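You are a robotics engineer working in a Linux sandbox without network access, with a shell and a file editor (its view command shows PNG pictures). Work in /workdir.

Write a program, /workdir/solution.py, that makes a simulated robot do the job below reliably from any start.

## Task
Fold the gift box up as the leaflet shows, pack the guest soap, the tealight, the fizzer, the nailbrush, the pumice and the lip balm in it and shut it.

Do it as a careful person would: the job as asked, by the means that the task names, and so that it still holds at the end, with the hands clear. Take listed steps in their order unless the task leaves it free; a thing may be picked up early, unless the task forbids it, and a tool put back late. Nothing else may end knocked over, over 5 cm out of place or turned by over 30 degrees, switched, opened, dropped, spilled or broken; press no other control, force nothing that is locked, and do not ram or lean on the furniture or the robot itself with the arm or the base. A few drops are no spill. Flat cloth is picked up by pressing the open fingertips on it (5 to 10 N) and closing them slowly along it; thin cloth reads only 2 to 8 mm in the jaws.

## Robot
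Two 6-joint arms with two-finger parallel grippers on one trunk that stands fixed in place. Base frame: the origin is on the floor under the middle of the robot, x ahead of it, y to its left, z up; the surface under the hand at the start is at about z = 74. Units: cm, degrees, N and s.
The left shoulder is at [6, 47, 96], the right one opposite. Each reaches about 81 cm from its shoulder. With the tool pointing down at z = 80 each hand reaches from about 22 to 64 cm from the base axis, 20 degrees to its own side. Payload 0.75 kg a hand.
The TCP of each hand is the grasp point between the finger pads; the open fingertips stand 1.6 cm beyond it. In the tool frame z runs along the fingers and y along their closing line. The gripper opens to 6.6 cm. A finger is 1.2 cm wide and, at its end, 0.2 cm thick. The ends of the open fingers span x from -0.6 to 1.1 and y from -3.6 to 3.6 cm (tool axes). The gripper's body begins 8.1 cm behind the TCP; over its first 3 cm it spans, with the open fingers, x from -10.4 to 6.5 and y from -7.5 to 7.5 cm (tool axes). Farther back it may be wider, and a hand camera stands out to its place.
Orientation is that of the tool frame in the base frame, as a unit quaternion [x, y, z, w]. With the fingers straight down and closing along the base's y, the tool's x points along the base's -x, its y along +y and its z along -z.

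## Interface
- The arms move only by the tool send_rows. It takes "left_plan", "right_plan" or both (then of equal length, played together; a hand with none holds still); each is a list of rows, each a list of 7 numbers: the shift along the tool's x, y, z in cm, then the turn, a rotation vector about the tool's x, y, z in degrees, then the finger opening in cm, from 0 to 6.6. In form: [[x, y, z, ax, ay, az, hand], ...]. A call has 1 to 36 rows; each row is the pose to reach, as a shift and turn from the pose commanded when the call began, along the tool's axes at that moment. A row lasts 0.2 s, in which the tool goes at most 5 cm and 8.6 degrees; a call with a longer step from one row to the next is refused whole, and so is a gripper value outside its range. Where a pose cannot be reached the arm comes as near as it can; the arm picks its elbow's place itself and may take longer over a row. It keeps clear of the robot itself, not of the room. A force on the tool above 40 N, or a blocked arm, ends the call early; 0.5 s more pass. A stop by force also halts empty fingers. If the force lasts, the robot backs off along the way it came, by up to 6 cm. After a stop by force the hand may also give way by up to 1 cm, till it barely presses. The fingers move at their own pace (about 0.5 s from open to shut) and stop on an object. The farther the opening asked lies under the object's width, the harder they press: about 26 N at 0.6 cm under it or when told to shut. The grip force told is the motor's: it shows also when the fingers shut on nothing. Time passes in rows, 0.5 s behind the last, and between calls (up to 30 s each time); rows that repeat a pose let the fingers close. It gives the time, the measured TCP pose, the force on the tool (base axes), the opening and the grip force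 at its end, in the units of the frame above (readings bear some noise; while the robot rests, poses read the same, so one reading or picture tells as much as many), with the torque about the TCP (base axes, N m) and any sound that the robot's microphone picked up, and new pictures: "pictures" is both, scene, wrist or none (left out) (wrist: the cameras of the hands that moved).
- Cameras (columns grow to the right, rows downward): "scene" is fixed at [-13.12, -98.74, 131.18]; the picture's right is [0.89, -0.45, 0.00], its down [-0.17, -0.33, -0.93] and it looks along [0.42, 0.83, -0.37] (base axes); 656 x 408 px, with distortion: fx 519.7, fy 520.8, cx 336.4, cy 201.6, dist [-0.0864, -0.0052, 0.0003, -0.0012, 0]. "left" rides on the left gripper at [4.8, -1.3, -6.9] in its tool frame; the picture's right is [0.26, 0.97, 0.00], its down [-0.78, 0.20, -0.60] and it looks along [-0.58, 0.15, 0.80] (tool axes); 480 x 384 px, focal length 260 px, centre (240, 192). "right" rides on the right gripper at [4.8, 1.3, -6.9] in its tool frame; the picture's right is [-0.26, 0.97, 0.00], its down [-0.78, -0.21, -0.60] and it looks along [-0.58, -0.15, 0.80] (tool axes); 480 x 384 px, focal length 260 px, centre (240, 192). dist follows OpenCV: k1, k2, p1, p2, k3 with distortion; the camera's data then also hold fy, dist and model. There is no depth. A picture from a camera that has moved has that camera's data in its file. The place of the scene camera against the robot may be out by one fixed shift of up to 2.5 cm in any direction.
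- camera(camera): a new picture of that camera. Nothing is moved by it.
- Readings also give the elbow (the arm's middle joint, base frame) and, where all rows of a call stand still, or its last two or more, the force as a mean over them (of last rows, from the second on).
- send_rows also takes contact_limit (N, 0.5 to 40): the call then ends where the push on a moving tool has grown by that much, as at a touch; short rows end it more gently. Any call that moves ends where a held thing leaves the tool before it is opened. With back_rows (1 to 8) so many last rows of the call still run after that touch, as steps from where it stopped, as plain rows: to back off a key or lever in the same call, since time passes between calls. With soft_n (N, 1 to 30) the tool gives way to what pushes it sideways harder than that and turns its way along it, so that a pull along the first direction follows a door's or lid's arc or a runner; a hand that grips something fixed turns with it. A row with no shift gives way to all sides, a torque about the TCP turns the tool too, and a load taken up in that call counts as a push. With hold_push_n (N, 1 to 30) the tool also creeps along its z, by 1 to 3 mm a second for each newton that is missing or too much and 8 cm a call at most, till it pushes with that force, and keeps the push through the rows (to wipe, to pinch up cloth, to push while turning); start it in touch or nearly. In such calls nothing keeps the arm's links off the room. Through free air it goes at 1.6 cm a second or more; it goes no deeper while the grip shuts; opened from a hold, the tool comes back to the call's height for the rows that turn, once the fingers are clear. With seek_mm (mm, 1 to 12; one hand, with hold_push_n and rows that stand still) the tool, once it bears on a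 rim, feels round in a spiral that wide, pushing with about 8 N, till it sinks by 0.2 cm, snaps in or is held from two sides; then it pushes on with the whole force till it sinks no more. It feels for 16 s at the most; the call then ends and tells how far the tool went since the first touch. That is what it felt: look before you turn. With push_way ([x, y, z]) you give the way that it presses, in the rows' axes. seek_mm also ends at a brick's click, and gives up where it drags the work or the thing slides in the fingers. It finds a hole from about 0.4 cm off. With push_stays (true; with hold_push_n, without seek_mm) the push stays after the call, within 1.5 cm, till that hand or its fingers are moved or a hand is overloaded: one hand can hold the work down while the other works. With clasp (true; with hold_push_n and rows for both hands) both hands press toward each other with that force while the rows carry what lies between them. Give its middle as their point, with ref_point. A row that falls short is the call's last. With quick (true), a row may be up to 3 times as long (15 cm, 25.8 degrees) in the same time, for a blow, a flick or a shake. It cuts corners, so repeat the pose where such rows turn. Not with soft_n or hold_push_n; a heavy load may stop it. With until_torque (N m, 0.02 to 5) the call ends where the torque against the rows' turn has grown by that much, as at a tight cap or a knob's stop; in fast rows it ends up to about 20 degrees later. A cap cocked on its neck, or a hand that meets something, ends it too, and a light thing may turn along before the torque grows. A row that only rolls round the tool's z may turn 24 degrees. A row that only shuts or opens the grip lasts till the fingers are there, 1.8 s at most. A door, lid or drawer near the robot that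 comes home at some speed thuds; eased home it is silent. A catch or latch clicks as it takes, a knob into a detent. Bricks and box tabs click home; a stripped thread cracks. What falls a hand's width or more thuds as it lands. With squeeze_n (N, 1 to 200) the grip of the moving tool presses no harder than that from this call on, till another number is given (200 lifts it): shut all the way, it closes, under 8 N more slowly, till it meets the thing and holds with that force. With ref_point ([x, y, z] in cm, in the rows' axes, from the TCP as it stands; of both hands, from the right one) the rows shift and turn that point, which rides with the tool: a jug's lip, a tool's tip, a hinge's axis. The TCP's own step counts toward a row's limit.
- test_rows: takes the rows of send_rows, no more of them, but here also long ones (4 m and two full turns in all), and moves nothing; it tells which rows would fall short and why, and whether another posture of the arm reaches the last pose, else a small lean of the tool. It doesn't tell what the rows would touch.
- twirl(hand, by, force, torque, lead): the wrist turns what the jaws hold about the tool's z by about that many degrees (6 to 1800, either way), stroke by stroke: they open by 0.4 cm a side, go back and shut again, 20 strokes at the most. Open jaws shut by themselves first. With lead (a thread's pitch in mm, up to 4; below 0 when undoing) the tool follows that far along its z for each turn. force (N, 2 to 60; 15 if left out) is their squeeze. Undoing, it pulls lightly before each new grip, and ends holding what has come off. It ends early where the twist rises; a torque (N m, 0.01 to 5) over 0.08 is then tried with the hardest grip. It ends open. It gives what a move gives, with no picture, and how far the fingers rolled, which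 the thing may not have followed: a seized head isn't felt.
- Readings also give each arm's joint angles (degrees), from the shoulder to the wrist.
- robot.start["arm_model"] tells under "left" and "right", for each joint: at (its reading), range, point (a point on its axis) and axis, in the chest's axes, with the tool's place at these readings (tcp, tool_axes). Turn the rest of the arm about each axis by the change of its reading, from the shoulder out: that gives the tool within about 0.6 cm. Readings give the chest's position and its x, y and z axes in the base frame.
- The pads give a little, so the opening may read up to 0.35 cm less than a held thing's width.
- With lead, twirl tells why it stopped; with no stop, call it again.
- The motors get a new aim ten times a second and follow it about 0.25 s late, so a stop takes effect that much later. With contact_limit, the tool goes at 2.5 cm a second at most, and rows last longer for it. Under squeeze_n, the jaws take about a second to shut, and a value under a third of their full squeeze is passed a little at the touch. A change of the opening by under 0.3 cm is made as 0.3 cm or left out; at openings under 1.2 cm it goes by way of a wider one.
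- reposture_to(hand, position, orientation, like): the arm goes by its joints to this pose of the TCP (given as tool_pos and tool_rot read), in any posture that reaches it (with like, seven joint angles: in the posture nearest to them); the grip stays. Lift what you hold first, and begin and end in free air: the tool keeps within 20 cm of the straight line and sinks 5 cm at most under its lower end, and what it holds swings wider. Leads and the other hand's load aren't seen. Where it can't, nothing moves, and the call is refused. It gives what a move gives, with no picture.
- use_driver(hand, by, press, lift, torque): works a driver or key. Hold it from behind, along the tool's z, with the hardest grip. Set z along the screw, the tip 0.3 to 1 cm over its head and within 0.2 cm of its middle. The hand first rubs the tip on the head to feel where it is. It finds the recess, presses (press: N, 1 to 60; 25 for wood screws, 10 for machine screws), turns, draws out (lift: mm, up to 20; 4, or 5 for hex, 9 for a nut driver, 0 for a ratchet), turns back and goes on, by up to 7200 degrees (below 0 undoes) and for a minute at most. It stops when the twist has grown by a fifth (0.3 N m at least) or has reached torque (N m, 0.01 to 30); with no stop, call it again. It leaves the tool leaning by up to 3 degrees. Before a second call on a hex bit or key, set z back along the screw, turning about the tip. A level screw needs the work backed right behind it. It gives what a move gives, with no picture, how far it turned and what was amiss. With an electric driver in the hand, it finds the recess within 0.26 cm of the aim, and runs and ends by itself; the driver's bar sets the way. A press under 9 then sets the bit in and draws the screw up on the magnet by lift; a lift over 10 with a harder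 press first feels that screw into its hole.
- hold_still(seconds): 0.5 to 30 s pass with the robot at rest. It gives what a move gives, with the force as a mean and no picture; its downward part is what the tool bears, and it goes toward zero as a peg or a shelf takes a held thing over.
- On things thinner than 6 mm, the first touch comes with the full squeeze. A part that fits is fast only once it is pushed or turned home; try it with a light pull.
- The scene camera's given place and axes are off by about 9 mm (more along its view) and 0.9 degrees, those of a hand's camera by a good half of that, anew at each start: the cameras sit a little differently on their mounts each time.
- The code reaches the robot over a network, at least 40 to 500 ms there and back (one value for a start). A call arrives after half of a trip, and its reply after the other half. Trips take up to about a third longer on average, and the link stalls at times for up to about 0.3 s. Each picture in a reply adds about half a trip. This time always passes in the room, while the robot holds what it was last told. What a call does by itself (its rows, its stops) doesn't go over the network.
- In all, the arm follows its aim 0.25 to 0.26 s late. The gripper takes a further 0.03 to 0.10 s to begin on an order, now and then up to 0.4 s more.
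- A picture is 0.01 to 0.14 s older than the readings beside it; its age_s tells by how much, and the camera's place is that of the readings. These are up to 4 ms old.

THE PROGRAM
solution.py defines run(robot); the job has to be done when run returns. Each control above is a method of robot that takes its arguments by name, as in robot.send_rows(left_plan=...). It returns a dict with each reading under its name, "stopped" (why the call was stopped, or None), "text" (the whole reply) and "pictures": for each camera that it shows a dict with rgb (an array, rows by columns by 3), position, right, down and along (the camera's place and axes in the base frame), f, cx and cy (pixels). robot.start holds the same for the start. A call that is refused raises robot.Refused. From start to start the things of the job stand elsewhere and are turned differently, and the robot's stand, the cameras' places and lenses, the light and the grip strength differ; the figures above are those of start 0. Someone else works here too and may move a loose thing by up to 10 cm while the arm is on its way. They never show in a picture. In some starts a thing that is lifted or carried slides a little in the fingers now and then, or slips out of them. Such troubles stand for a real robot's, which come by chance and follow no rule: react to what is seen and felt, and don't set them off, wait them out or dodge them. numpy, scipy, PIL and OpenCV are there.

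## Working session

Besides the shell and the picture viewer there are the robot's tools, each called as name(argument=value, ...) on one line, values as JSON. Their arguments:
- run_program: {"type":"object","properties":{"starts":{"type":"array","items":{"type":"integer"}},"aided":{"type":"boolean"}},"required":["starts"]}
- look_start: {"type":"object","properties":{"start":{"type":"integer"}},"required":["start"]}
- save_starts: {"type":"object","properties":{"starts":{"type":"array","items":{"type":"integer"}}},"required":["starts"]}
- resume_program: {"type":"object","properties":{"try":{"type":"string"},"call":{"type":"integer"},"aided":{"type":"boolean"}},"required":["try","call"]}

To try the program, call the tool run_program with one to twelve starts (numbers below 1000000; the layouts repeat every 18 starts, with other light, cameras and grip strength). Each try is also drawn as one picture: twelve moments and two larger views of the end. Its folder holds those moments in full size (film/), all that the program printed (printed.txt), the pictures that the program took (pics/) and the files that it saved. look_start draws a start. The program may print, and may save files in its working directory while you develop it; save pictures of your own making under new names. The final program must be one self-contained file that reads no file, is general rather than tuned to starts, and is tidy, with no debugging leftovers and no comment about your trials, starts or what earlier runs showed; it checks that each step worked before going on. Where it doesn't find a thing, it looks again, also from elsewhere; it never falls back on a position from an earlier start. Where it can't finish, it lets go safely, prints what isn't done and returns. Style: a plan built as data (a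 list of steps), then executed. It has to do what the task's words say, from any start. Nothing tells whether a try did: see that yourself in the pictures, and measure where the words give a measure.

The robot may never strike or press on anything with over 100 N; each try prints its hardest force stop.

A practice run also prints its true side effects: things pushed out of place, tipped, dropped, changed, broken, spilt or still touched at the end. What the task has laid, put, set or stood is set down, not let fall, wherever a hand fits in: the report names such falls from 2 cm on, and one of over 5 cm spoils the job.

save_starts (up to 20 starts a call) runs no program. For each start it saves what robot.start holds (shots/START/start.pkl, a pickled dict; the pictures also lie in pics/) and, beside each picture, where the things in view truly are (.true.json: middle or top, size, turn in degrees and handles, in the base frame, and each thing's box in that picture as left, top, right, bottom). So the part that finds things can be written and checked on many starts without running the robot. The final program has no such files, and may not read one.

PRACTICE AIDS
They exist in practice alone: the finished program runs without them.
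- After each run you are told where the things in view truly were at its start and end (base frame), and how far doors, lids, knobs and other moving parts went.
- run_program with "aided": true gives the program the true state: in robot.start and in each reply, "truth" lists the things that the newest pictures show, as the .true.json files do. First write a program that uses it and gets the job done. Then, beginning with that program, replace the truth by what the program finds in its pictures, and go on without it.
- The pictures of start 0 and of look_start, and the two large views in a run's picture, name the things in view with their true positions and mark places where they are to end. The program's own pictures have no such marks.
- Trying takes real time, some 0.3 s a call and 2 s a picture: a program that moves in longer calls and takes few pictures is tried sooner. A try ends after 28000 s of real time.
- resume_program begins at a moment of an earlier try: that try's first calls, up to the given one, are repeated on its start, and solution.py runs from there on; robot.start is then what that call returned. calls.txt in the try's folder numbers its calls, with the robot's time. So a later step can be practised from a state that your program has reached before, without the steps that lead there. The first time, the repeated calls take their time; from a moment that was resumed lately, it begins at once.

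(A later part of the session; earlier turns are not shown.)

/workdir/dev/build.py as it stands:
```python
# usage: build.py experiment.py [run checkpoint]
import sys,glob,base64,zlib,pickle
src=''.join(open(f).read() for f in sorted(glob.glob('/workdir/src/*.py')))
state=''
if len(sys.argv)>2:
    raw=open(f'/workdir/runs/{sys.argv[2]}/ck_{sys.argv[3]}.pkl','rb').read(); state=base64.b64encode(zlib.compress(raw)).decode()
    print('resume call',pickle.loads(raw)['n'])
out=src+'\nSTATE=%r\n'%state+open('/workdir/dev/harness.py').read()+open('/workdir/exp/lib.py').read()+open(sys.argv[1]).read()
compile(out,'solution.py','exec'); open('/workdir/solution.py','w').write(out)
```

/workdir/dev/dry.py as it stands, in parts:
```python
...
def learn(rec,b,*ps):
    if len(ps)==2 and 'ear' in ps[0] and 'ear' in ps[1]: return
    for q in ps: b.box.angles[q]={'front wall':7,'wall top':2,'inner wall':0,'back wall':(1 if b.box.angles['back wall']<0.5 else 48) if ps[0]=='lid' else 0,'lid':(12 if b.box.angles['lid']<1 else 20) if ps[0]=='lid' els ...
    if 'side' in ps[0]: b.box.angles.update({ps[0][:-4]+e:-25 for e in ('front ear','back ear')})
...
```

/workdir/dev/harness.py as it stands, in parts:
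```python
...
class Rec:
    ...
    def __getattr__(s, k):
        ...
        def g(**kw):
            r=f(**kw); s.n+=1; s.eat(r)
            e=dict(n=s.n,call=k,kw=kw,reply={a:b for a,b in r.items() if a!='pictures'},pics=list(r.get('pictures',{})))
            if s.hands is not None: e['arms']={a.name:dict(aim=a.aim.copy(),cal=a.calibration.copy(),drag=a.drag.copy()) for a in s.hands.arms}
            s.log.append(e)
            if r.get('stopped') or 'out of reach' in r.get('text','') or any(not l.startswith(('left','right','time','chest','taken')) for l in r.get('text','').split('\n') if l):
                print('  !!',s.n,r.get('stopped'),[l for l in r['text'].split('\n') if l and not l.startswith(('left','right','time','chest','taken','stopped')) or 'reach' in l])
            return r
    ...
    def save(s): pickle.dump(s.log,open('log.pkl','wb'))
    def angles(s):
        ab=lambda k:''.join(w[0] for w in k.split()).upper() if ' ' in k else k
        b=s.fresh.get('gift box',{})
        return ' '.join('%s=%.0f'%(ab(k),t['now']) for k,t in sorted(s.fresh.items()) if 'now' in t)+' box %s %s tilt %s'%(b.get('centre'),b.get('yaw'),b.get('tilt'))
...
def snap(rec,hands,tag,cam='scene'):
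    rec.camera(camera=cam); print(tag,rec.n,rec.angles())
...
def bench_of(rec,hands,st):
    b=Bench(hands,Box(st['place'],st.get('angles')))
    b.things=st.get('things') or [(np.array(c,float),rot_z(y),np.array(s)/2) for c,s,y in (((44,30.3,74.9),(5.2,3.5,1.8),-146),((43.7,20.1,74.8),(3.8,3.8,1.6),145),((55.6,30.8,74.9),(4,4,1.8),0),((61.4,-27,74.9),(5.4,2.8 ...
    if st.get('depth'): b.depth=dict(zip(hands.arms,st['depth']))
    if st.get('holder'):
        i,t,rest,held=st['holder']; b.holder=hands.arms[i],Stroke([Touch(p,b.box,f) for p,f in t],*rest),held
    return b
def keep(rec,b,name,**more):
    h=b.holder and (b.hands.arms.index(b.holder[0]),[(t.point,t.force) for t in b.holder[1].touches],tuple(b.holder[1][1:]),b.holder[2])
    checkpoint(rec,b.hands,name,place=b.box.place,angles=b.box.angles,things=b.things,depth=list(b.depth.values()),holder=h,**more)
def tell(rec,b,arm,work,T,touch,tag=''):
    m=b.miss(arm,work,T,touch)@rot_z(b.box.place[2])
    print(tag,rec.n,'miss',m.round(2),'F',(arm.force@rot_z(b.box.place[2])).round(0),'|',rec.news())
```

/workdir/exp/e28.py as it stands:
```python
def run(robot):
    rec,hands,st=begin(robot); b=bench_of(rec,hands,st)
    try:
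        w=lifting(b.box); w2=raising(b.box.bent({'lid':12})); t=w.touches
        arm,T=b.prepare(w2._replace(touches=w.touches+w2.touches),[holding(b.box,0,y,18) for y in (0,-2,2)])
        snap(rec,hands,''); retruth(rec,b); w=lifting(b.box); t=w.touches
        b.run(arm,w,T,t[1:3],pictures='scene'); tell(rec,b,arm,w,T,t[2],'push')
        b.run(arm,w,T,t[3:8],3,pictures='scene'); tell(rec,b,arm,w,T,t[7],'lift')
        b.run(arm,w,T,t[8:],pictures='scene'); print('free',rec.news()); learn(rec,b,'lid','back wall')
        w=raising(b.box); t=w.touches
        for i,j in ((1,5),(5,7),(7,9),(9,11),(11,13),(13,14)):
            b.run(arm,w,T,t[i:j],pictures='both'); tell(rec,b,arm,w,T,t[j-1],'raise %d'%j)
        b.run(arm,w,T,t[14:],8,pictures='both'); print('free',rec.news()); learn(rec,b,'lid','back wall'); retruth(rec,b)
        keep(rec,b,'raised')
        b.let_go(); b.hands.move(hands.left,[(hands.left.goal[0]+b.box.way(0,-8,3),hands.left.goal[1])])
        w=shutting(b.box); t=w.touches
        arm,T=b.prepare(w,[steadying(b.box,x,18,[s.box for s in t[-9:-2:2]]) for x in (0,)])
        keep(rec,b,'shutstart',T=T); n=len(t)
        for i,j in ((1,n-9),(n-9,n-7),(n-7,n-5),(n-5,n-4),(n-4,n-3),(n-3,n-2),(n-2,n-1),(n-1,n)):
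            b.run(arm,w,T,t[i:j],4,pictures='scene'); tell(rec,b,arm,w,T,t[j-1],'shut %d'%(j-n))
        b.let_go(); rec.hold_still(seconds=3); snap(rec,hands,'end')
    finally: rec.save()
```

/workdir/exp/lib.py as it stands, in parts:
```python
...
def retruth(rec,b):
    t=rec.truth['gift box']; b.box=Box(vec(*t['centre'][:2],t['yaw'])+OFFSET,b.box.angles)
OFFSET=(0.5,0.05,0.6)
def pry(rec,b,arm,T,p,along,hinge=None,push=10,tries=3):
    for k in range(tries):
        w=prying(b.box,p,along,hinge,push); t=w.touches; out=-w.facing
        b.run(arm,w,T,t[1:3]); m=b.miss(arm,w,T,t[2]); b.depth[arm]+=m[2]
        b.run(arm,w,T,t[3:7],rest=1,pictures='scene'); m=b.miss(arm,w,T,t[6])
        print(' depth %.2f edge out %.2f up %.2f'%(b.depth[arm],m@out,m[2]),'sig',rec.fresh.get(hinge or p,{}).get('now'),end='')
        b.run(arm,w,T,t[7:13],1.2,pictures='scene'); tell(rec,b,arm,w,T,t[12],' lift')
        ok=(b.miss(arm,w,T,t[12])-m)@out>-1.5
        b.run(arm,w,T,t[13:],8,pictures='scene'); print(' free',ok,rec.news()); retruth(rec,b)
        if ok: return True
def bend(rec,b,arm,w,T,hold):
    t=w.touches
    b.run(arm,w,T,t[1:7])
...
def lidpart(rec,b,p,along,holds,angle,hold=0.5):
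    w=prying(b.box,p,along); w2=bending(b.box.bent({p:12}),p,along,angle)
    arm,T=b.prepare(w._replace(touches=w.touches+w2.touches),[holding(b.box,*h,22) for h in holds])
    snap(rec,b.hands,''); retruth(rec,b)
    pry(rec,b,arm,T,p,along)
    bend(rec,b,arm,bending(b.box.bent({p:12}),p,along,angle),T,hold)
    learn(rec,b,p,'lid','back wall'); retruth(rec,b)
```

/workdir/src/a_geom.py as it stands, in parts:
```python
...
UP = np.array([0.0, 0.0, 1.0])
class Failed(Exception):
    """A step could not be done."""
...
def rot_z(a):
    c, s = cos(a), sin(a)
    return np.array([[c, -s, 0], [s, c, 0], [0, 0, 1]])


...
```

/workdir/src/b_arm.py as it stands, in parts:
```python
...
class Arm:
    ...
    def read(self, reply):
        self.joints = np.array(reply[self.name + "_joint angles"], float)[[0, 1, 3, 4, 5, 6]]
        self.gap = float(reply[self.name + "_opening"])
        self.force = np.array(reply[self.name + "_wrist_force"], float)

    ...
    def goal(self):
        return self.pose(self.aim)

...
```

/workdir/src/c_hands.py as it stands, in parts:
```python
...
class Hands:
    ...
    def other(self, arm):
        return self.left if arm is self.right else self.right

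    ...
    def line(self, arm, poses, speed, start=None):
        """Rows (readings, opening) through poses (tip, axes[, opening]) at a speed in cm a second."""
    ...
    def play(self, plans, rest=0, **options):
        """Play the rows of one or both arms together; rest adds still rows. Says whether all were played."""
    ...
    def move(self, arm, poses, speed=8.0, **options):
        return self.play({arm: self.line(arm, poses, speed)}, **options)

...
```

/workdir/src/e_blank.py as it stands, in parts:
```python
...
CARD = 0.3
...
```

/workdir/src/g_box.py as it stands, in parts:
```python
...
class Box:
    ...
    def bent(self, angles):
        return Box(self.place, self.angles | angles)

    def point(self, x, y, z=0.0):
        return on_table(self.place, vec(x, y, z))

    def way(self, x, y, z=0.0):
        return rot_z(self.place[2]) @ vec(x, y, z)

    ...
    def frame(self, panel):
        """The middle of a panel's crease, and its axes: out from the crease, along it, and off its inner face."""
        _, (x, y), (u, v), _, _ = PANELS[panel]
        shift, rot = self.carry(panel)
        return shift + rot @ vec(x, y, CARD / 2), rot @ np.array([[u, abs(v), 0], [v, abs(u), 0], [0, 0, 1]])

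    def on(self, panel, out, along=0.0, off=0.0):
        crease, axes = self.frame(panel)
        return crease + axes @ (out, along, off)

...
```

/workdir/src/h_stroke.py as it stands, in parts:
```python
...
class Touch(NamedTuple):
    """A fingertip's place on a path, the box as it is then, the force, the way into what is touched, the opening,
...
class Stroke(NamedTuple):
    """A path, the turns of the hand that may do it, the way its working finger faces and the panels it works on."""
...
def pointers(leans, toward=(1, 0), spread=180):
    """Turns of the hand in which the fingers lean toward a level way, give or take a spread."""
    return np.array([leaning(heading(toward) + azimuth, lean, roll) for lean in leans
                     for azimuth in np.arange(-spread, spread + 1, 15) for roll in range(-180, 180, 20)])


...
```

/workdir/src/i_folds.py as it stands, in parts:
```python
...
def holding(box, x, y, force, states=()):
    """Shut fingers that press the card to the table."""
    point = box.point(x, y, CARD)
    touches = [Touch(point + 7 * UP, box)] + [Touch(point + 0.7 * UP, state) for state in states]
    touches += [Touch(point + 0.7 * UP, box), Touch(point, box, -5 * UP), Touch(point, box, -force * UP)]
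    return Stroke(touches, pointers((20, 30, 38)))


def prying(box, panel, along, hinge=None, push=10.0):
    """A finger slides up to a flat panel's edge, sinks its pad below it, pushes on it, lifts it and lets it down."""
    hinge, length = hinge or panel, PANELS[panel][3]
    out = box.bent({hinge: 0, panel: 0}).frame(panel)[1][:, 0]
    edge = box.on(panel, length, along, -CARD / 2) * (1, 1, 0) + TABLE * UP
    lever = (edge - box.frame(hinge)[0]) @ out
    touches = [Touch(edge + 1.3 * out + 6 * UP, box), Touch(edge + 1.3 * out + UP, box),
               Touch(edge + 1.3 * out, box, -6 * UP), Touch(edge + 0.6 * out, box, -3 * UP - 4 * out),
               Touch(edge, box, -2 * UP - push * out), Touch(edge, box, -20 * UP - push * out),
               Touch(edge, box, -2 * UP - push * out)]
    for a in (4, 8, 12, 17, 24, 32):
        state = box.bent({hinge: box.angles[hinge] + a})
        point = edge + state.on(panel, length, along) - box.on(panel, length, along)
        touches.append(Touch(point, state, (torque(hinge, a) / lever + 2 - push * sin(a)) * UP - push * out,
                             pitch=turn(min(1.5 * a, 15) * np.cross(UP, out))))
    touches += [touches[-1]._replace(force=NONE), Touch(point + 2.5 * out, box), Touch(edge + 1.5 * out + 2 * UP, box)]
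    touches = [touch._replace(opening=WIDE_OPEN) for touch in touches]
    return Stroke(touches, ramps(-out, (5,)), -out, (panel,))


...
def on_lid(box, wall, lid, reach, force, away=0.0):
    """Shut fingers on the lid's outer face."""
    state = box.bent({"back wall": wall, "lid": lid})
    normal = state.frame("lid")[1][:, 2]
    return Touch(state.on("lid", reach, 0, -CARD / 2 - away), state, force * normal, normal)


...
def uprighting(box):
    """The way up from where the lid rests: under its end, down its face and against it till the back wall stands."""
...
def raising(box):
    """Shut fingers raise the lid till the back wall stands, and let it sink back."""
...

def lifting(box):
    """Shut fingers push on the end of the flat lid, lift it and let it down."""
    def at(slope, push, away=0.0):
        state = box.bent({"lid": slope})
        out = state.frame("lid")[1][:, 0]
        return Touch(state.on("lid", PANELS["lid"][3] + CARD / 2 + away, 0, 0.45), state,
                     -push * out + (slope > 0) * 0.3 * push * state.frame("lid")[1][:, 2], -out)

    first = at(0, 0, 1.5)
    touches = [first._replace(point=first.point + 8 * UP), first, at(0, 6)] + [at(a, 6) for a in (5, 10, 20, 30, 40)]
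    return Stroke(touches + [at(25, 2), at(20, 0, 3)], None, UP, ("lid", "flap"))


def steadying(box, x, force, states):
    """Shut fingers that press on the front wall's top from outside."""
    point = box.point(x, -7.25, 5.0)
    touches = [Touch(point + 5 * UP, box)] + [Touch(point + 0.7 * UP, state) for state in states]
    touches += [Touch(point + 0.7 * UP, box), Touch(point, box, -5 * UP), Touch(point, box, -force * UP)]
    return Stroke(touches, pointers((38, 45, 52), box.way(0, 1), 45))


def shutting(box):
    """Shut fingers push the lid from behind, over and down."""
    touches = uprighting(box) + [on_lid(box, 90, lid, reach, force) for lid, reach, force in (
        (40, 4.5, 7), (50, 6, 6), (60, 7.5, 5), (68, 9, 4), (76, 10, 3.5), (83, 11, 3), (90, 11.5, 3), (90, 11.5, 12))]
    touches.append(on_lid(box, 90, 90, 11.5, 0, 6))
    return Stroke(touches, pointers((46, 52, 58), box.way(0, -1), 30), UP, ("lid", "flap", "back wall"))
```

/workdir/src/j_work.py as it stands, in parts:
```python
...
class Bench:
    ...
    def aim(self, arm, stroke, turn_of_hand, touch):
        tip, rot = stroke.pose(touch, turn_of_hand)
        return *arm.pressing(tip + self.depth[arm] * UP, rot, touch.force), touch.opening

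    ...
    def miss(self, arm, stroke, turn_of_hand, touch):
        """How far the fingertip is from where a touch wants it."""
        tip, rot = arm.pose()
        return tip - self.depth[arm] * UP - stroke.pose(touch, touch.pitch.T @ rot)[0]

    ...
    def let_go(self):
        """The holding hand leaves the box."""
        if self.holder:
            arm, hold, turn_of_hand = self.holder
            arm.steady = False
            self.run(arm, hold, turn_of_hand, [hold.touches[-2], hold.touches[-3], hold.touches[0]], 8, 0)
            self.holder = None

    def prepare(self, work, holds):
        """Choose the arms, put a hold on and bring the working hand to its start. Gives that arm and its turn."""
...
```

View /workdir/v/a.png

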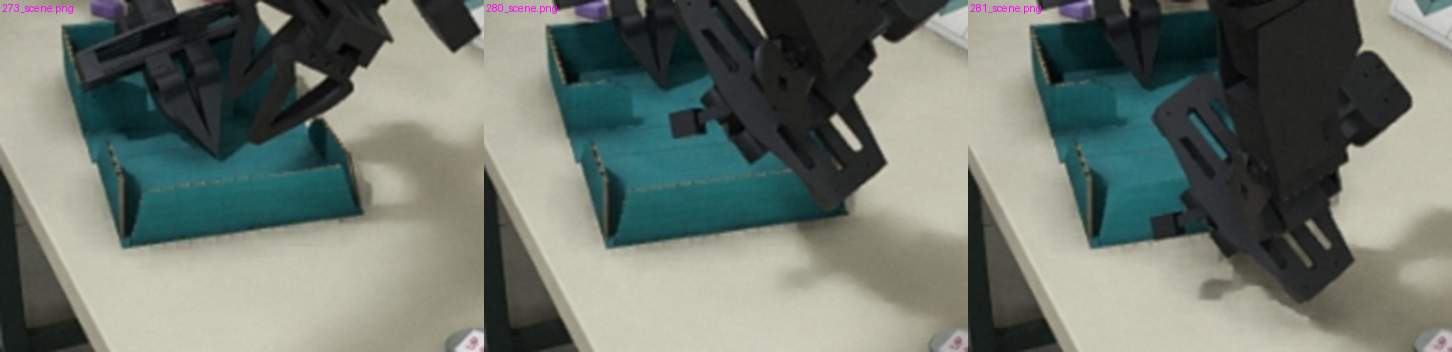

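```bash
cd /workdir && python3 - <<'EOF'
s=open('src/i_folds.py').read()
a=s.index('def lifting(box):'); b=s.index('def steadying(')
s=s[:a]+s[b:]
s=s.replace("def prying(box, panel, along, hinge=None, push=10.0):","def prying(box, panel, along, hinge=None, push=10.0, angle=32):")
s=s.replace("for a in (4, 8, 12, 17, 24, 32):","for a in (4, 8, 12, 17, 24, angle):")
open('src/i_folds.py','w').write(s)
s=open('exp/lib.py').read()
s=s.replace("hinge=None,push=10,tries=3):","hinge=None,push=10,tries=3,angle=32):").replace("w=prying(b.box,p,along,hinge,push); t=","w=prying(b.box,p,along,hinge,push,angle); t=")
open('exp/lib.py','w').write(s)
s=open('exp/e28.py').read()
a=s.index("        w=lifting(b.box); w2"); b=s.index("        w=raising(b.box); t=w.touches")
s=s[:a]+'''        w=prying(b.box,'lid',0,None,6,42)._replace(panels=('lid','flap'))
        arm,T=b.prepare(w,[holding(b.box,0,y,18) for y in (0,-2,2)])
        snap(rec,hands,''); retruth(rec,b)
        pry(rec,b,arm,T,'lid',0,None,6,angle=42); learn(rec,b,'lid','back wall'); keep(rec,b,'lidup')
        arm,T=b.prepare(raising(b.box),[holding(b.box,0,y,18) for y in (0,-2,2)])
'''+s[b:]
open('exp/e28.py','w').write(s)
EOF
python3 dev/build.py exp/e28.py 044_start2 flap && python3 dev/dry.py
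```

```text
resume call 218
dry ok, 98 s
cast 0.78 right hold 0 lean 7 | cast 0.78 right hold 0 lean 52 | cast 0.34 right hold 0 lean 52
left min [28. 26. 71. 15. 21. 74.] max [ 55.  57.  98.  53.  50. 123.] step [ 3.  3.  4. 10.  3. 10.]
right min [ 10.  -5.  68.  -0.  29. -34.] max [ 47.  57. 130. 104.  86.  47.] step [ 2.  7.  4. 10.  5.  6.]
```

resume_program(try="044_start2", call=218, aided=true)

```text
start 2: the program ran to its end; ended at 727 s after 44 calls; force stops 1, the hardest at 40 N; side effects: gift box lid is still touched; picture: runs/047_start2/film.png
truly, at the start (base frame, cm): gift box middle [44.0, -4.9, 74.1], turned 172.0 degrees; guest soap middle [44.0, 30.3, 74.9], turned -146.0 degrees; gift box inside top [44.0, -5.1, 74.3], turned 172.0 degrees; tealight middle [43.7, 20.1, 74.8], turned 145.0 degrees; fizzer middle [55.6, 30.8, 74.9], turned -121.0 degrees; nailbrush middle [61.4, -27.0, 74.9], turned 167.0 degrees; pumice middle [54.0, -47.4, 74.9], turned -47.0 degrees; lip balm middle [44.0, -40.2, 74.9], turned 29.0 degrees; gift box right front ear middle [34.0, 6.6, 74.1], turned to -0.0 degrees (shut 90.0, open 0.0); gift box inner wall middle [46.1, 10.0, 74.1], turned to 0.0 degrees (shut 90.0, open 0.0); gift box wall top middle [45.8, 7.4, 74.1], turned to -0.0 degrees (shut 90.0, open 0.0); gift box front wall middle [45.4, 4.8, 74.1], turned to -0.0 degrees (shut 90.0, open 0.0); gift box right back ear middle [31.3, -12.9, 74.1], turned to 0.0 degrees (shut 90.0, open 0.0); gift box right side middle [32.6, -3.3, 74.1], turned to 0.0 degrees (shut 90.0, open 0.0); gift box right lid wing middle [30.9, -22.6, 74.1], turned to 0.0 degrees (shut 90.0, open 0.0); gift box back wall middle [42.7, -14.6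, 74.1], turned to -0.0 degrees (shut 90.0, open 0.0)
truly, at the end (base frame, cm): gift box middle [42.7, 6.2, 74.2], turned 173.0 degrees; guest soap middle [44.0, 30.3, 74.9], turned -146.0 degrees; gift box inside top [42.7, 6.0, 74.3], turned 173.0 degrees; tealight middle [43.7, 20.1, 74.8], turned 145.0 degrees; fizzer middle [55.6, 30.8, 74.9], turned -121.0 degrees; nailbrush middle [61.4, -27.0, 74.9], turned 167.0 degrees; pumice middle [54.0, -47.4, 74.9], turned -47.0 degrees; lip balm middle [44.0, -40.2, 74.9], turned 29.0 degrees; gift box lid flap middle [43.4, 11.3, 83.1], turned to 96.1 degrees (shut 90.0, open 0.0); gift box lid middle [42.5, 4.5, 81.9], turned to 69.8 degrees (shut 90.0, open 0.0); gift box inner wall middle [43.6, 12.8, 76.5], turned to 84.7 degrees (shut 90.0, open 0.0); gift box right lid wing middle [34.2, 6.6, 80.4], turned to 96.1 degrees (shut 90.0, open 0.0); gift box right side middle [33.6, 7.3, 76.5], turned to 90.5 degrees (shut 90.0, open 0.0); gift box back wall middle [41.7, -1.4, 76.5], turned to 84.2 degrees (shut 90.0, open 0.0); gift box left back ear middle [48.2, -1.6, 76.4], turned to 90.9 degrees (shut 90.0, open 0.0); gift box right back ear middle [35.4, 0.0, 76.5], turned to 90.3 degrees (shut 90.0, open 0.0)
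truly, parts that move: gift box right front ear turns from 90 (shut) to 0 (open) degrees: -0 at the start, -0 to -0 on the way, -0 at the end; gift box inner wall turns from 90 (shut) to 0 (open) degrees: 0 at the start, 0 to 85.3 on the way, 84.7 at the end; gift box wall top turns from 90 (shut) to 0 (open) degrees: -0 at the start, -0 to 94.4 on the way, 94.4 at the end; gift box front wall turns from 90 (shut) to 0 (open) degrees: -0 at the start, -0 to -0 on the way, -0 at the end; gift box right back ear turns from 90 (shut) to 0 (open) degrees: 0 at the start, 0 to 109.7 on the way, 90.3 at the end; gift box right side turns from 90 (shut) to 0 (open) degrees: 0 at the start, 0 to 90.5 on the way, 90.5 at the end; gift box right lid wing turns from 90 (shut) to 0 (open) degrees: 0 at the start, 0 to 96.2 on the way, 96.1 at the end; gift box back wall turns from 90 (shut) to 0 (open) degrees: -0 at the start, -0.3 to 91.3 on the way, 84.2 at the end
cast 0.78 right hold 0 lean 7
 225 BW=0 IW=85 LBE=92 LLW=97 lid=-0 LF=96 RBE=93 RS=90 WT=94 box [42.2, 6.0, 74.1] 171.0 tilt 0
 depth 0.07 edge out 0.12 up 0.01 sig -0.0 lift 229 miss [ 0.32 -0.33  0.51] F [ 1.  6. -2.] | BW=1 IW=85 LBE=92 LLW=97 lid=43 LF=96 RBE=93 RLW=96 RS=90 WT=94 box= [42.3, 6.0, 74.1] 171.0 tilt 0
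 free True lid=13
checkpoint lidup call 230 t 632.7
cast 0.78 right hold 0 lean 52
raise 5 237 miss [-0.33  0.1   0.25] F [-1.  2. -7.] | BW=12 LS=92 lid=40 box= [42.5, 6.1, 74.1] 172.0 tilt 0
raise 7 238 miss [ 0.2  -0.   -0.08] F [6. 7. 0.] | BW=22 lid=59
raise 9 239 miss [ 0.08 -0.01  0.03] F [ 5. 10.  4.] | BW=23 lid=61
raise 11 240 miss [ 0.53 -0.43  0.18] F [6. 9. 4.] | BW=52 box= [42.5, 6.1, 74.1] 173.0 tilt 0
raise 13 241 miss [-0.18  0.33 -0.21] F [ 4. 15.  8.] | BW=91 lid=21 box= [42.7, 6.2, 74.1] 173.0 tilt 0
raise 14 242 miss [ 0.03 -0.01 -0.17] F [-7. -1. -4.] | 
free BW=45 lid=33
checkpoint raised call 243 t 675.9
cast 0.28 right hold 0 lean 52
checkpoint shutstart call 250 t 695.6
shut -9 252 miss [ 0.79 -0.4  -0.19] F [5. 8. 4.] | BW=90 lid=40 box= [42.7, 6.0, 74.1] 173.0 tilt 0
shut -7 253 miss [ 0.66 -0.13 -0.64] F [ 7. 10.  3.] | BW=91 lid=57 box= [42.7, 6.0, 74.2] 173.0 tilt 0
shut -5 254 miss [ 0.18  0.15 -0.59] F [ 6. 10.  3.] | lid=71
shut -4 255 miss [-0.31  0.12  0.36] F [10. 16. 10.] | LBE=95 lid=74 LF=97 RBE=95 box= [42.7, 6.0, 74.2] 173.0 tilt 1
shut -3 256 miss [-0.63 -0.48  2.11] F [ 8. 15. 16.] | LBE=108 lid=73 LF=98 RBE=108 box= [42.8, 6.1, 75.1] 173.0 tilt 7
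shut -2 257 miss [-0.94 -0.8   3.5 ] F [ 5. 12. 22.] | LBE=110 RBE=110 box= [42.8, 6.1, 75.0] 173.0 tilt 7
  !! 258 stopped in row 4 (right hand): the force on the tool passed its limit at 40 N (the readings are from after the stop); the commanded pose is now the measured one ['stops so far: 1, the hardest at 40 N']
shut -1 258 miss [-0.37  0.3  -0.5 ] F [3. 5. 2.] | LBE=100 lid=92 LF=100 RBE=100 box= [42.7, 6.1, 74.1] 173.0 tilt 0
  !! 259 None ['stops so far: 1, the hardest at 40 N']
shut 0 259 miss [-0.12  0.24 -0.46] F [-4. -5. -6.] | BW=84 LBE=91 lid=70 LF=96 RBE=91 box= [42.7, 6.2, 74.1] 173.0 tilt 0
  !! 260 None ['stops so far: 1, the hardest at 40 N']
  !! 261 None ['stops so far: 1, the hardest at 40 N']
end 262 BW=84 IW=85 LBE=91 lid=70 LF=96 RBE=90 RLW=96 RS=90 box [42.7, 6.2, 74.2] 173.0 tilt 0
```

```bash
cd /workdir && sed -i "s/'chest','taken'/'chest','taken','stops so'/g" dev/harness.py && python3 - <<'EOF'
s=open('src/i_folds.py').read()
c=s.index('def shutting(box):')
s=s[:c]+'''def shutting(box):
    """Shut fingers push the lid from behind, over and down."""
    touches = uprighting(box) + [on_lid(box, wall, lid, reach, force) for wall, lid, reach, force in (
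        (90, 40, 4.5, 7), (90, 50, 5.5, 6), (89, 60, 6, 5), (88, 68, 6, 6), (88, 68, 6, 10), (88, 75, 6, 12), (88, 81, 6, 14),
        (88, 92, 6, 20))]
    touches.append(on_lid(box, 88, 92, 6, 0, 6))
    return Stroke(touches, pointers((46, 52, 58), box.way(0, -1), 30), UP, ("lid", "flap", "back wall"))


def tucking(box):
    """Shut fingers fold the flap of the lowered lid back and go down with it."""
    def at(lid, flap, away=0.0):
        state = box.bent({"back wall": 88, "lid": lid, "flap": flap})
        normal = state.frame("flap")[1][:, 2]
        force = 0.0 if away else 0.19 * (flap - box.angles["flap"] + 8)
        return Touch(state.on("flap", 2.4, 0, -CARD / 2 - away), state, force * normal, normal)

    begin = box.angles["flap"]
    clear = Touch(box.point(0, -10.5, 8), box.bent({"back wall": 88, "lid": 60}))
    return [clear, at(68, begin, 1.2), at(68, begin + 5), at(68, 90), at(68, 101), at(68, 112), at(75, 107), at(80, 102), clear]
'''
open('src/i_folds.py','w').write(s)
EOF
cat >> exp/lib.py <<'EOF'
def both(b,parts,speed=3,rest=1,**o):
    plans={a:b.hands.line(a,[b.aim(a,w,T,t)],speed) for a,w,T,t in parts}
    n=max(map(len,plans.values()))
    plans={a:[(a.aim+(r[-1][0]-a.aim)*(k+1)/n,r[-1][1]) for k in range(n)] for a,r in plans.items()}
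    return b.hands.play(plans,rest,**o)
def tuck(rec,b,arm,w,T):
    t=w.touches; n=len(t); other,hold,held=b.holder
    other.steady=False; b.holder=None; u=tucking(b.box); back=b.box.way(0,1)
    b.run(other,hold,held,[hold.touches[-3],u[0]],6,pictures='scene'); tell(rec,b,arm,w,T,t[-7],'left off')
    b.run(arm,w,T,t[-6:-5],3,pictures='scene'); tell(rec,b,arm,w,T,t[-6],'lowered')
    b.run(other,hold,held,u[1:3],4,pictures='scene'); tell(rec,b,other,hold,held,u[2],'touch')
    for k,j,f in ((3,-6,1),(4,-5,2),(5,-5,3),(6,-4,3),(7,-3,3)):
        r=t[j]._replace(force=t[j].force-f*back)
        both(b,[(arm,w,T,r),(other,hold,held,u[k])],pictures='scene'); print('   R',(b.miss(arm,w,T,r)@rot_z(b.box.place[2])).round(2),end=' '); tell(rec,b,other,hold,held,u[k],'tuck %d'%k)
    b.run(other,hold,held,u[8:],5,pictures='scene'); tell(rec,b,arm,w,T,t[-3],'left away')
    b.run(arm,w,T,t[-2:-1],3,pictures='scene'); tell(rec,b,arm,w,T,t[-2],'pressed')
    b.run(arm,w,T,t[-1:],3,pictures='scene'); print('free',rec.news())
EOF
cat > exp/e29.py <<'EOF'
def run(robot):
    rec,hands,st=begin(robot); b=bench_of(rec,hands,st)
    try:
        lidpart(rec,b,'flap',0,[(0,15),(0,13.5)],118); keep(rec,b,'flap')
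        w=prying(b.box,'lid',0,None,6,42)._replace(panels=('lid','flap'))
        arm,T=b.prepare(w,[holding(b.box,0,y,18) for y in (0,-2,2)])
        snap(rec,hands,''); retruth(rec,b)
        pry(rec,b,arm,T,'lid',0,None,6,angle=42); learn(rec,b,'lid','back wall','flap'); keep(rec,b,'lidup')
        w=raising(b.box); t=w.touches
        arm,T=b.prepare(w,[holding(b.box,0,y,18) for y in (0,-2,2)])
        b.run(arm,w,T,t[1:14],pictures='scene'); tell(rec,b,arm,w,T,t[13],'raise')
        b.run(arm,w,T,t[14:],8,pictures='both'); print('free',rec.news()); learn(rec,b,'lid','back wall','flap'); retruth(rec,b)
        keep(rec,b,'raised')
        b.let_go(); b.hands.move(hands.left,[(hands.left.goal[0]+b.box.way(0,-8,3),hands.left.goal[1])])
        w=shutting(b.box); t=w.touches
        arm,T=b.prepare(w,[steadying(b.box,x,18,[s.box for s in t[-9:-6]]) for x in (0,)])
        b.run(arm,w,T,t[1:-6],4,pictures='scene'); tell(rec,b,arm,w,T,t[-7],'over'); retruth(rec,b); w=shutting(b.box)
        keep(rec,b,'over',T=T)
        tuck(rec,b,arm,w,T); keep(rec,b,'tucked',T=T)
        e=on_lid(b.box,88,92,12,10)
        b.run(arm,w,T,[on_lid(b.box,88,92,12,0,5),e],3,pictures='scene'); tell(rec,b,arm,w,T,e,'pressed')
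        b.run(arm,w,T,[on_lid(b.box,88,92,12,0,12)],5); rec.hold_still(seconds=5); snap(rec,hands,'end')
    finally: rec.save()
EOF
sed -i "s/{'front wall':7,/{'flap':65,'front wall':7,/" dev/dry.py
python3 dev/build.py exp/e29.py 044_start2 leftwing && python3 dev/dry.py
```

```text
resume call 194
dry ok, 155 s
cast 0.32 right hold 0 lean 21 | cast 0.78 right hold 0 lean 7 | cast 0.78 right hold 0 lean 52 | cast 0.67 right hold 0 lean 52
left min [  24.   26.   71.  -19.   21. -148.] max [ 64.  58.  99.  54.  50. 123.] step [ 3.  3.  4.  8.  3. 13.]
right min [ 10.  -5.  66.   0.  29. -97.] max [ 48.  57. 130. 104.  80. 158.] step [ 2.  6.  4.  9.  4. 11.]
```

resume_program(try="044_start2", call=194, aided=true)

```text
start 2: the program ran to its end; ended at 734 s after 66 calls; force stops 1, the hardest at 49 N; side effects: none; picture: runs/048_start2/film.png
truly, at the start (base frame, cm): gift box middle [44.0, -4.9, 74.1], turned 172.0 degrees; guest soap middle [44.0, 30.3, 74.9], turned -146.0 degrees; gift box inside top [44.0, -5.1, 74.3], turned 172.0 degrees; tealight middle [43.7, 20.1, 74.8], turned 145.0 degrees; fizzer middle [55.6, 30.8, 74.9], turned -121.0 degrees; nailbrush middle [61.4, -27.0, 74.9], turned 167.0 degrees; pumice middle [54.0, -47.4, 74.9], turned -47.0 degrees; lip balm middle [44.0, -40.2, 74.9], turned 29.0 degrees; gift box right front ear middle [34.0, 6.6, 74.1], turned to -0.0 degrees (shut 90.0, open 0.0); gift box inner wall middle [46.1, 10.0, 74.1], turned to 0.0 degrees (shut 90.0, open 0.0); gift box wall top middle [45.8, 7.4, 74.1], turned to -0.0 degrees (shut 90.0, open 0.0); gift box front wall middle [45.4, 4.8, 74.1], turned to -0.0 degrees (shut 90.0, open 0.0); gift box right back ear middle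 [31.3, -12.9, 74.1], turned to 0.0 degrees (shut 90.0, open 0.0); gift box right side middle [32.6, -3.3, 74.1], turned to 0.0 degrees (shut 90.0, open 0.0); gift box right lid wing middle [30.9, -22.6, 74.1], turned to 0.0 degrees (shut 90.0, open 0.0); gift box back wall middle [42.7, -14.6, 74.1], turned to -0.0 degrees (shut 90.0, open 0.0)
truly, at the end (base frame, cm): gift box middle [42.1, 8.4, 74.1], turned 171.0 degrees; guest soap middle [44.0, 30.3, 74.9], turned -146.0 degrees; gift box inside top [42.1, 8.2, 74.3], turned 171.0 degrees; tealight middle [43.7, 20.1, 74.8], turned 145.0 degrees; fizzer middle [55.6, 30.8, 74.9], turned -121.0 degrees; nailbrush middle [61.4, -27.0, 74.9], turned 167.0 degrees; pumice middle [54.0, -47.4, 74.9], turned -47.0 degrees; lip balm middle [44.0, -40.2, 74.9], turned 29.0 degrees; gift box wall top middle [43.2, 15.4, 78.8], turned to 93.8 degrees (shut 90.0, open 0.0); gift box front wall middle [43.3, 15.7, 76.5], turned to 89.4 degrees (shut 90.0, open 0.0); gift box inner wall middle [43.2, 15.0, 76.5], turned to 85.3 degrees (shut 90.0, open 0.0); gift box left side middle [51.1, 6.9, 76.5], turned to 91.6 degrees (shut 90.0, open 0.0); gift box right side middle [33.1, 9.8, 76.5], turned to 90.1 degrees (shut 90.0, open 0.0); gift box left back ear middle [47.4, 0.4, 76.4], turned to 91.4 degrees (shut 90.0, open 0.0); gift box right back ear middle [34.6, 2.5, 76.5], turned to 92.6 degrees (shut 90.0, open 0.0); gift box back wall middle [40.6, -1.3, 74.1], turned to -0.0 degrees (shut 90.0, open 0.0)
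truly, parts that move: gift box right front ear turns from 90 (shut) to 0 (open) degrees: -0 at the start, -0 to -0 on the way, -0 at the end; gift box inner wall turns from 90 (shut) to 0 (open) degrees: 0 at the start, 0 to 85.3 on the way, 85.3 at the end; gift box wall top turns from 90 (shut) to 0 (open) degrees: -0 at the start, -0 to 93.9 on the way, 93.8 at the end; gift box front wall turns from 90 (shut) to 0 (open) degrees: -0 at the start, -0 to 89.4 on the way, 89.4 at the end; gift box right back ear turns from 90 (shut) to 0 (open) degrees: 0 at the start, -34.9 to 172 on the way, 92.6 at the end; gift box right side turns from 90 (shut) to 0 (open) degrees: 0 at the start, 0 to 90.1 on the way, 90.1 at the end; gift box right lid wing turns from 90 (shut) to 0 (open) degrees: 0 at the start, 0 to 172 on the way, 96.2 at the end; gift box back wall turns from 90 (shut) to 0 (open) degrees: -0 at the start, -0.1 to -0 on the way, -0 at the end
cast 0.32 right hold 0 lean 21
 201 BW=-0 LBE=92 LLW=97 lid=0 LF=0 RBE=93 RLW=96 RS=90 box [42.2, 6.0, 74.1] 171.0 tilt 0
 depth 0.14 edge out 0.02 up 0.09 sig None lift 204 miss [ 0.45 -0.16  0.31] F [ 2. 11. -4.] | LBE=92 LLW=97 LF=39 RBE=93 RLW=96 RS=90 box= [42.2, 6.0, 74.2] 171.0 tilt 0
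 free True LF=16
 held LF=125 box= [42.3, 6.0, 74.2] 171.0 tilt 0
 free LF=70
checkpoint flap call 214 t 584.9
cast 0.78 right hold 0 lean 7
 221 FW=89 IW=85 LS=92 lid=-0 LF=70 RBE=93 RS=90 WT=94 box [42.3, 5.9, 74.1] 171.0 tilt 0
  !! 222 stopped in row 6 (right hand): the force on the tool passed its limit at 49 N (the readings are from after the stop); the commanded pose is now the measured one []
 depth 3.10 edge out -2.08 up 1.05 sig -0.0 lift 225 miss [ 1.32 -1.68  1.01] F [-1.  0. -6.] | FW=89 IW=85 LBE=91 LS=92 WT=94 box= [42.1, 8.4, 74.1] 171.0 tilt 0
 free True LF=71
checkpoint lidup call 226 t 623.9
cast 0.70 right hold 0 lean 52
raise 235 miss [ 1.36 -0.75 -0.13] F [-7. -8. -5.] | 
free 
checkpoint raised call 236 t 656.6
cast 0.55 right hold 0 lean 52
over 245 miss [ 0.6  -0.12 -0.72] F [5. 9. 2.] | 
checkpoint over call 245 t 690.8
left off 246 miss [ 0.68 -0.19 -0.76] F [6. 9. 3.] | 
lowered 247 miss [ 0.64  0.04 -1.  ] F [5. 9. 4.] | 
touch 248 miss [-0.6   1.06  2.85] F [10. -4.  2.] | 
   R [ 0.83 -0.22 -0.91] tuck 3 249 miss [-0.22  1.85  2.88] F [ 8. -3.  1.] | 
   R [ 1.5  -0.43 -1.43] tuck 4 250 miss [0.12 2.45 3.05] F [10. -4.  1.] | 
   R [ 1.76 -0.52 -1.53] tuck 5 251 miss [0.48 3.1  3.23] F [ 9. -5.  2.] | 
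   R [ 1.83 -0.21 -2.19] tuck 6 252 miss [0.17 2.98 3.36] F [-2.  1.  3.] | 
   R [ 1.77 -0.12 -2.54] tuck 7 253 miss [-0.09  2.69  3.17] F [1. 0. 2.] | 
left away 254 miss [ 1.74 -0.13 -2.53] F [1. 3. 3.] | 
pressed 255 miss [ 0.82  1.26 -4.34] F [7. 8. 4.] | 
free 
checkpoint tucked call 256 t 717.1
pressed 257 miss [ 0.55  0.9  -2.95] F [4. 8. 4.] | 
end 260 BW=-0 IW=85 LBE=91 LLW=97 LS=92 lid=-0 RBE=93 RS=90 WT=94 box [42.1, 8.4, 74.1] 171.0 tilt 0
```

```bash
cd /workdir && python3 - <<'EOF'
s=open('src/i_folds.py').read()
s=s.replace("push=10.0, angle=32):","push=10.0, angle=32, away=1.3):")
s=s.replace("""    touches = [Touch(edge + 1.3 * out + 6 * UP, box), Touch(edge + 1.3 * out + UP, box),
               Touch(edge + 1.3 * out, box, -6 * UP)""","""    touches = [Touch(edge + away * out + 6 * UP, box), Touch(edge + away * out + UP, box),
               Touch(edge + away * out, box, -6 * UP)""")
s=s.replace("Touch(point + 2.5 * out, box), Touch(edge + 1.5 * out + 2 * UP, box)]","Touch(point + (away + 1.2) * out, box),\n                Touch(edge + (away + 0.2) * out + 2 * UP, box)]")
open('src/i_folds.py','w').write(s)
s=open('exp/lib.py').read()
s=s.replace("tries=3,angle=32):","tries=3,angle=32,away=1.3):").replace("push,angle); t=","push,angle,away); t=")
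s=s.replace("b.run(arm,w,T,t[1:3]); m=","assert b.run(arm,w,T,t[1:3]); m=")
s=s.replace("        if ok: return True\n","        if ok: return True\n    raise Failed('pry')\n")
open('exp/lib.py','w').write(s)
s=open('exp/e29.py').read()
s=s.replace("        lidpart(rec,b,'flap',0,[(0,15),(0,13.5)],118); keep(rec,b,'flap')\n","")
s=s.replace("6,42)._replace","6,42,3.0)._replace").replace("angle=42)","angle=42,away=3.0)").replace("keep(rec,b,'lidup')","keep(rec,b,'lidup'); assert b.box.angles['lid']>5")
open('exp/e29.py','w').write(s)
EOF
python3 dev/build.py exp/e29.py 048_start2 flap && python3 dev/dry.py
```

```text
resume call 214
dry ok, 121 s
cast 0.78 right hold 0 lean 7 | cast 0.78 right hold 0 lean 52 | cast 0.67 right hold 0 lean 52
left min [  24.   25.   71.   15.   21. -147.] max [ 55.  57.  99.  54.  50. 122.] step [ 2.  2.  2.  2.  2. 12.]
right min [ 10.  -5.  66.   0.  29. -34.] max [ 48.  57. 130. 103.  80. 159.] step [2. 6. 4. 9. 4. 7.]
```

resume_program(try="048_start2", call=214, aided=true)

```text
start 2: the program crashed; ended at 625 s after 12 calls; force stops 0; side effects: gift box is still touched; picture: runs/049_start2/film.png
truly, at the start (base frame, cm): gift box middle [44.0, -4.9, 74.1], turned 172.0 degrees; guest soap middle [44.0, 30.3, 74.9], turned -146.0 degrees; gift box inside top [44.0, -5.1, 74.3], turned 172.0 degrees; tealight middle [43.7, 20.1, 74.8], turned 145.0 degrees; fizzer middle [55.6, 30.8, 74.9], turned -121.0 degrees; nailbrush middle [61.4, -27.0, 74.9], turned 167.0 degrees; pumice middle [54.0, -47.4, 74.9], turned -47.0 degrees; lip balm middle [44.0, -40.2, 74.9], turned 29.0 degrees; gift box right front ear middle [34.0, 6.6, 74.1], turned to -0.0 degrees (shut 90.0, open 0.0); gift box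 inner wall middle [46.1, 10.0, 74.1], turned to 0.0 degrees (shut 90.0, open 0.0); gift box wall top middle [45.8, 7.4, 74.1], turned to -0.0 degrees (shut 90.0, open 0.0); gift box front wall middle [45.4, 4.8, 74.1], turned to -0.0 degrees (shut 90.0, open 0.0); gift box right back ear middle [31.3, -12.9, 74.1], turned to 0.0 degrees (shut 90.0, open 0.0); gift box right side middle [32.6, -3.3, 74.1], turned to 0.0 degrees (shut 90.0, open 0.0); gift box right lid wing middle [30.9, -22.6, 74.1], turned to 0.0 degrees (shut 90.0, open 0.0); gift box back wall middle [42.7, -14.6, 74.1], turned to -0.0 degrees (shut 90.0, open 0.0)
truly, at the end (base frame, cm): gift box middle [42.4, 5.9, 74.1], turned 171.0 degrees; guest soap middle [44.0, 30.3, 74.9], turned -146.0 degrees; gift box inside top [42.3, 5.7, 74.3], turned 171.0 degrees; fizzer middle [55.6, 30.8, 74.9], turned -121.0 degrees; nailbrush middle [61.4, -27.0, 74.9], turned 167.0 degrees; pumice middle [54.0, -47.4, 74.9], turned -47.0 degrees; lip balm middle [44.0, -40.2, 74.9], turned 29.0 degrees; gift box lid flap middle [38.4, -20.0, 78.0], turned to 70.5 degrees (shut 90.0, open 0.0); gift box inner wall middle [43.4, 12.5, 76.5], turned to 85.3 degrees (shut 90.0, open 0.0); gift box wall top middle [43.4, 12.9, 78.8], turned to 93.8 degrees (shut 90.0, open 0.0); gift box lid middle [39.5, -12.9, 75.3], turned to 4.9 degrees (shut 90.0, open 0.0); gift box right side middle [33.3, 7.2, 76.5], turned to 90.1 degrees (shut 90.0, open 0.0); gift box right back ear middle [34.9, 0.0, 76.5], turned to 92.7 degrees (shut 90.0, open 0.0); gift box left back ear middle [47.7, -2.0, 76.4], turned to 91.5 degrees (shut 90.0, open 0.0); gift box back wall middle [40.9, -3.8, 74.3], turned to 2.6 degrees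 (shut 90.0, open 0.0); gift box left lid wing middle [47.9, -14.2, 77.1], turned to 96.7 degrees (shut 90.0, open 0.0)
truly, parts that move: gift box right front ear turns from 90 (shut) to 0 (open) degrees: -0 at the start, -0 to -0 on the way, -0 at the end; gift box inner wall turns from 90 (shut) to 0 (open) degrees: 0 at the start, 0 to 85.3 on the way, 85.3 at the end; gift box wall top turns from 90 (shut) to 0 (open) degrees: -0 at the start, -0 to 93.9 on the way, 93.8 at the end; gift box front wall turns from 90 (shut) to 0 (open) degrees: -0 at the start, -0 to -0 on the way, -0 at the end; gift box right back ear turns from 90 (shut) to 0 (open) degrees: 0 at the start, 0 to 92.7 on the way, 92.7 at the end; gift box right side turns from 90 (shut) to 0 (open) degrees: 0 at the start, 0 to 90.1 on the way, 90.1 at the end; gift box right lid wing turns from 90 (shut) to 0 (open) degrees: 0 at the start, 0 to 96.2 on the way, 96.2 at the end; gift box back wall turns from 90 (shut) to 0 (open) degrees: -0 at the start, -0.1 to 12 on the way, 2.6 at the end
cast 0.78 right hold 0 lean 7
 221 BW=0 IW=85 LBE=92 LS=92 lid=-0 LF=70 RBE=93 RS=90 WT=94 box [42.3, 5.9, 74.1] 171.0 tilt 0
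 depth 0.13 edge out 0.15 up -0.02 sig 0.0 lift 225 miss [ 0.39 -0.48  0.19] F [-1.  2. -6.] | IW=85 LLW=97 LS=92 lid=21 LF=71 RBE=93 RLW=96 RS=90 WT=94 box= [42.4, 5.9, 74.1] 171.0 tilt 0
 free True BW=3 LBE=92 lid=5 LF=70
checkpoint lidup call 226 t 624.5
Traceback (most recent call last):
  File "solution.py", line 1297, in run
    pry(rec,b,arm,T,'lid',0,None,6,angle=42,away=3.0); learn(rec,b,'lid','back wall','flap'); keep(rec,b,'lidup'); assert b.box.angles['lid']>5
                                                                                                                          ^^^^^^^^^^^^^^^^^^^^^
AssertionError
```

```bash
cd /workdir && python3 - <<'EOF'
s=open('exp/e29.py').read()
a=s.index("        w=prying(b.box,'lid'"); b=s.index("        w=raising(b.box)")
s=s[:a]+s[b:]
s=s.replace("keep(rec,b,'raised')","keep(rec,b,'raised'); assert b.box.angles['back wall']>30")
open('exp/e29.py','w').write(s)
EOF
python3 dev/build.py exp/e29.py 049_start2 lidup && python3 dev/dry.py
```

```text
resume call 226
dry ok, 87 s
cast 0.70 right hold 0 lean 52 | cast 0.67 right hold 0 lean 52
left min [  24.   26.   85.   15.   33. -147.] max [47. 46. 99. 54. 50. 61.] step [ 2.  2.  2.  2.  2. 11.]
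right min [ 10.  -5.  66.   0.  29. -93.] max [ 47.  56. 130. 102.  80. 160.] step [ 2.  5.  4. 10.  4. 12.]
```

resume_program(try="049_start2", call=226, aided=true)

```text
start 2: the program crashed; ended at 657 s after 9 calls; force stops 0; side effects: gift box is still touched; picture: runs/050_start2/film.png
truly, at the start (base frame, cm): gift box middle [44.0, -4.9, 74.1], turned 172.0 degrees; guest soap middle [44.0, 30.3, 74.9], turned -146.0 degrees; gift box inside top [44.0, -5.1, 74.3], turned 172.0 degrees; tealight middle [43.7, 20.1, 74.8], turned 145.0 degrees; fizzer middle [55.6, 30.8, 74.9], turned -121.0 degrees; nailbrush middle [61.4, -27.0, 74.9], turned 167.0 degrees; pumice middle [54.0, -47.4, 74.9], turned -47.0 degrees; lip balm middle [44.0, -40.2, 74.9], turned 29.0 degrees; gift box right front ear middle [34.0, 6.6, 74.1], turned to -0.0 degrees (shut 90.0, open 0.0); gift box inner wall middle [46.1, 10.0, 74.1], turned to 0.0 degrees (shut 90.0, open 0.0); gift box wall top middle [45.8, 7.4, 74.1], turned to -0.0 degrees (shut 90.0, open 0.0); gift box front wall middle [45.4, 4.8, 74.1], turned to -0.0 degrees (shut 90.0, open 0.0); gift box right back ear middle [31.3, -12.9, 74.1], turned to 0.0 degrees (shut 90.0, open 0.0); gift box right side middle [32.6, -3.3, 74.1], turned to 0.0 degrees (shut 90.0, open 0.0); gift box right lid wing middle [30.9, -22.6, 74.1], turned to 0.0 degrees (shut 90.0, open 0.0); gift box back wall middle [42.7, -14.6, 74.1], turned to -0.0 degrees (shut 90.0, open 0.0)
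truly, at the end (base frame, cm): gift box middle [43.1, 6.5, 74.1], turned 175.0 degrees; guest soap middle [44.0, 30.3, 74.9], turned -146.0 degrees; gift box inside top [43.1, 6.3, 74.3], turned 175.0 degrees; fizzer middle [55.6, 30.8, 74.9], turned -121.0 degrees; nailbrush middle [61.4, -27.0, 74.9], turned 167.0 degrees; pumice middle [54.0, -47.4, 74.9], turned -47.0 degrees; lip balm middle [44.0, -40.2, 74.9], turned 29.0 degrees; gift box inner wall middle [43.7, 13.2, 76.5], turned to 85.3 degrees (shut 90.0, open 0.0); gift box wall top middle [43.8, 13.5, 78.8], turned to 93.8 degrees (shut 90.0, open 0.0); gift box right side middle [34.0, 7.3, 76.5], turned to 90.1 degrees (shut 90.0, open 0.0); gift box right back ear middle [36.0, 0.2, 76.5], turned to 92.7 degrees (shut 90.0, open 0.0); gift box left side middle [52.1, 5.6, 76.5], turned to 91.6 degrees (shut 90.0, open 0.0); gift box lid flap middle [41.4, -11.6, 88.5], turned to 70.5 degrees (shut 90.0, open 0.0); gift box back wall middle [42.2, -3.2, 74.8], turned to 14.8 degrees (shut 90.0, open 0.0); gift box left back ear middle [48.8, -1.1, 76.4], turned to 91.5 degrees (shut 90.0, open 0.0); gift box lid middle [41.6, -9.1, 81.2], turned to 43.0 degrees (shut 90.0, open 0.0)
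truly, parts that move: gift box right front ear turns from 90 (shut) to 0 (open) degrees: -0 at the start, -0 to -0 on the way, -0 at the end; gift box inner wall turns from 90 (shut) to 0 (open) degrees: 0 at the start, 0 to 85.3 on the way, 85.3 at the end; gift box wall top turns from 90 (shut) to 0 (open) degrees: -0 at the start, -0 to 93.9 on the way, 93.8 at the end; gift box front wall turns from 90 (shut) to 0 (open) degrees: -0 at the start, -0 to -0 on the way, -0 at the end; gift box right back ear turns from 90 (shut) to 0 (open) degrees: 0 at the start, 0 to 144.4 on the way, 92.7 at the end; gift box right side turns from 90 (shut) to 0 (open) degrees: 0 at the start, 0 to 90.1 on the way, 90.1 at the end; gift box right lid wing turns from 90 (shut) to 0 (open) degrees: 0 at the start, 0 to 103.2 on the way, 103.2 at the end; gift box back wall turns from 90 (shut) to 0 (open) degrees: -0 at the start, -0.1 to 38.6 on the way, 14.8 at the end
cast 0.70 right hold 0 lean 52
raise 234 miss [-0.88  0.96  0.13] F [-5. 13.  5.] | BW=39 IW=85 LBE=142 LLW=106 lid=86 LF=70 RBE=144 RLW=103 RS=90 box= [43.1, 6.5, 74.1] 175.0 tilt 0
free BW=15 LBE=92 LS=92 lid=43 RBE=93 WT=94
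checkpoint raised call 235 t 656.5
Traceback (most recent call last):
  File "solution.py", line 1298, in run
    keep(rec,b,'raised'); assert b.box.angles['back wall']>30
                                 ^^^^^^^^^^^^^^^^^^^^^^^^^^^^
AssertionError
```

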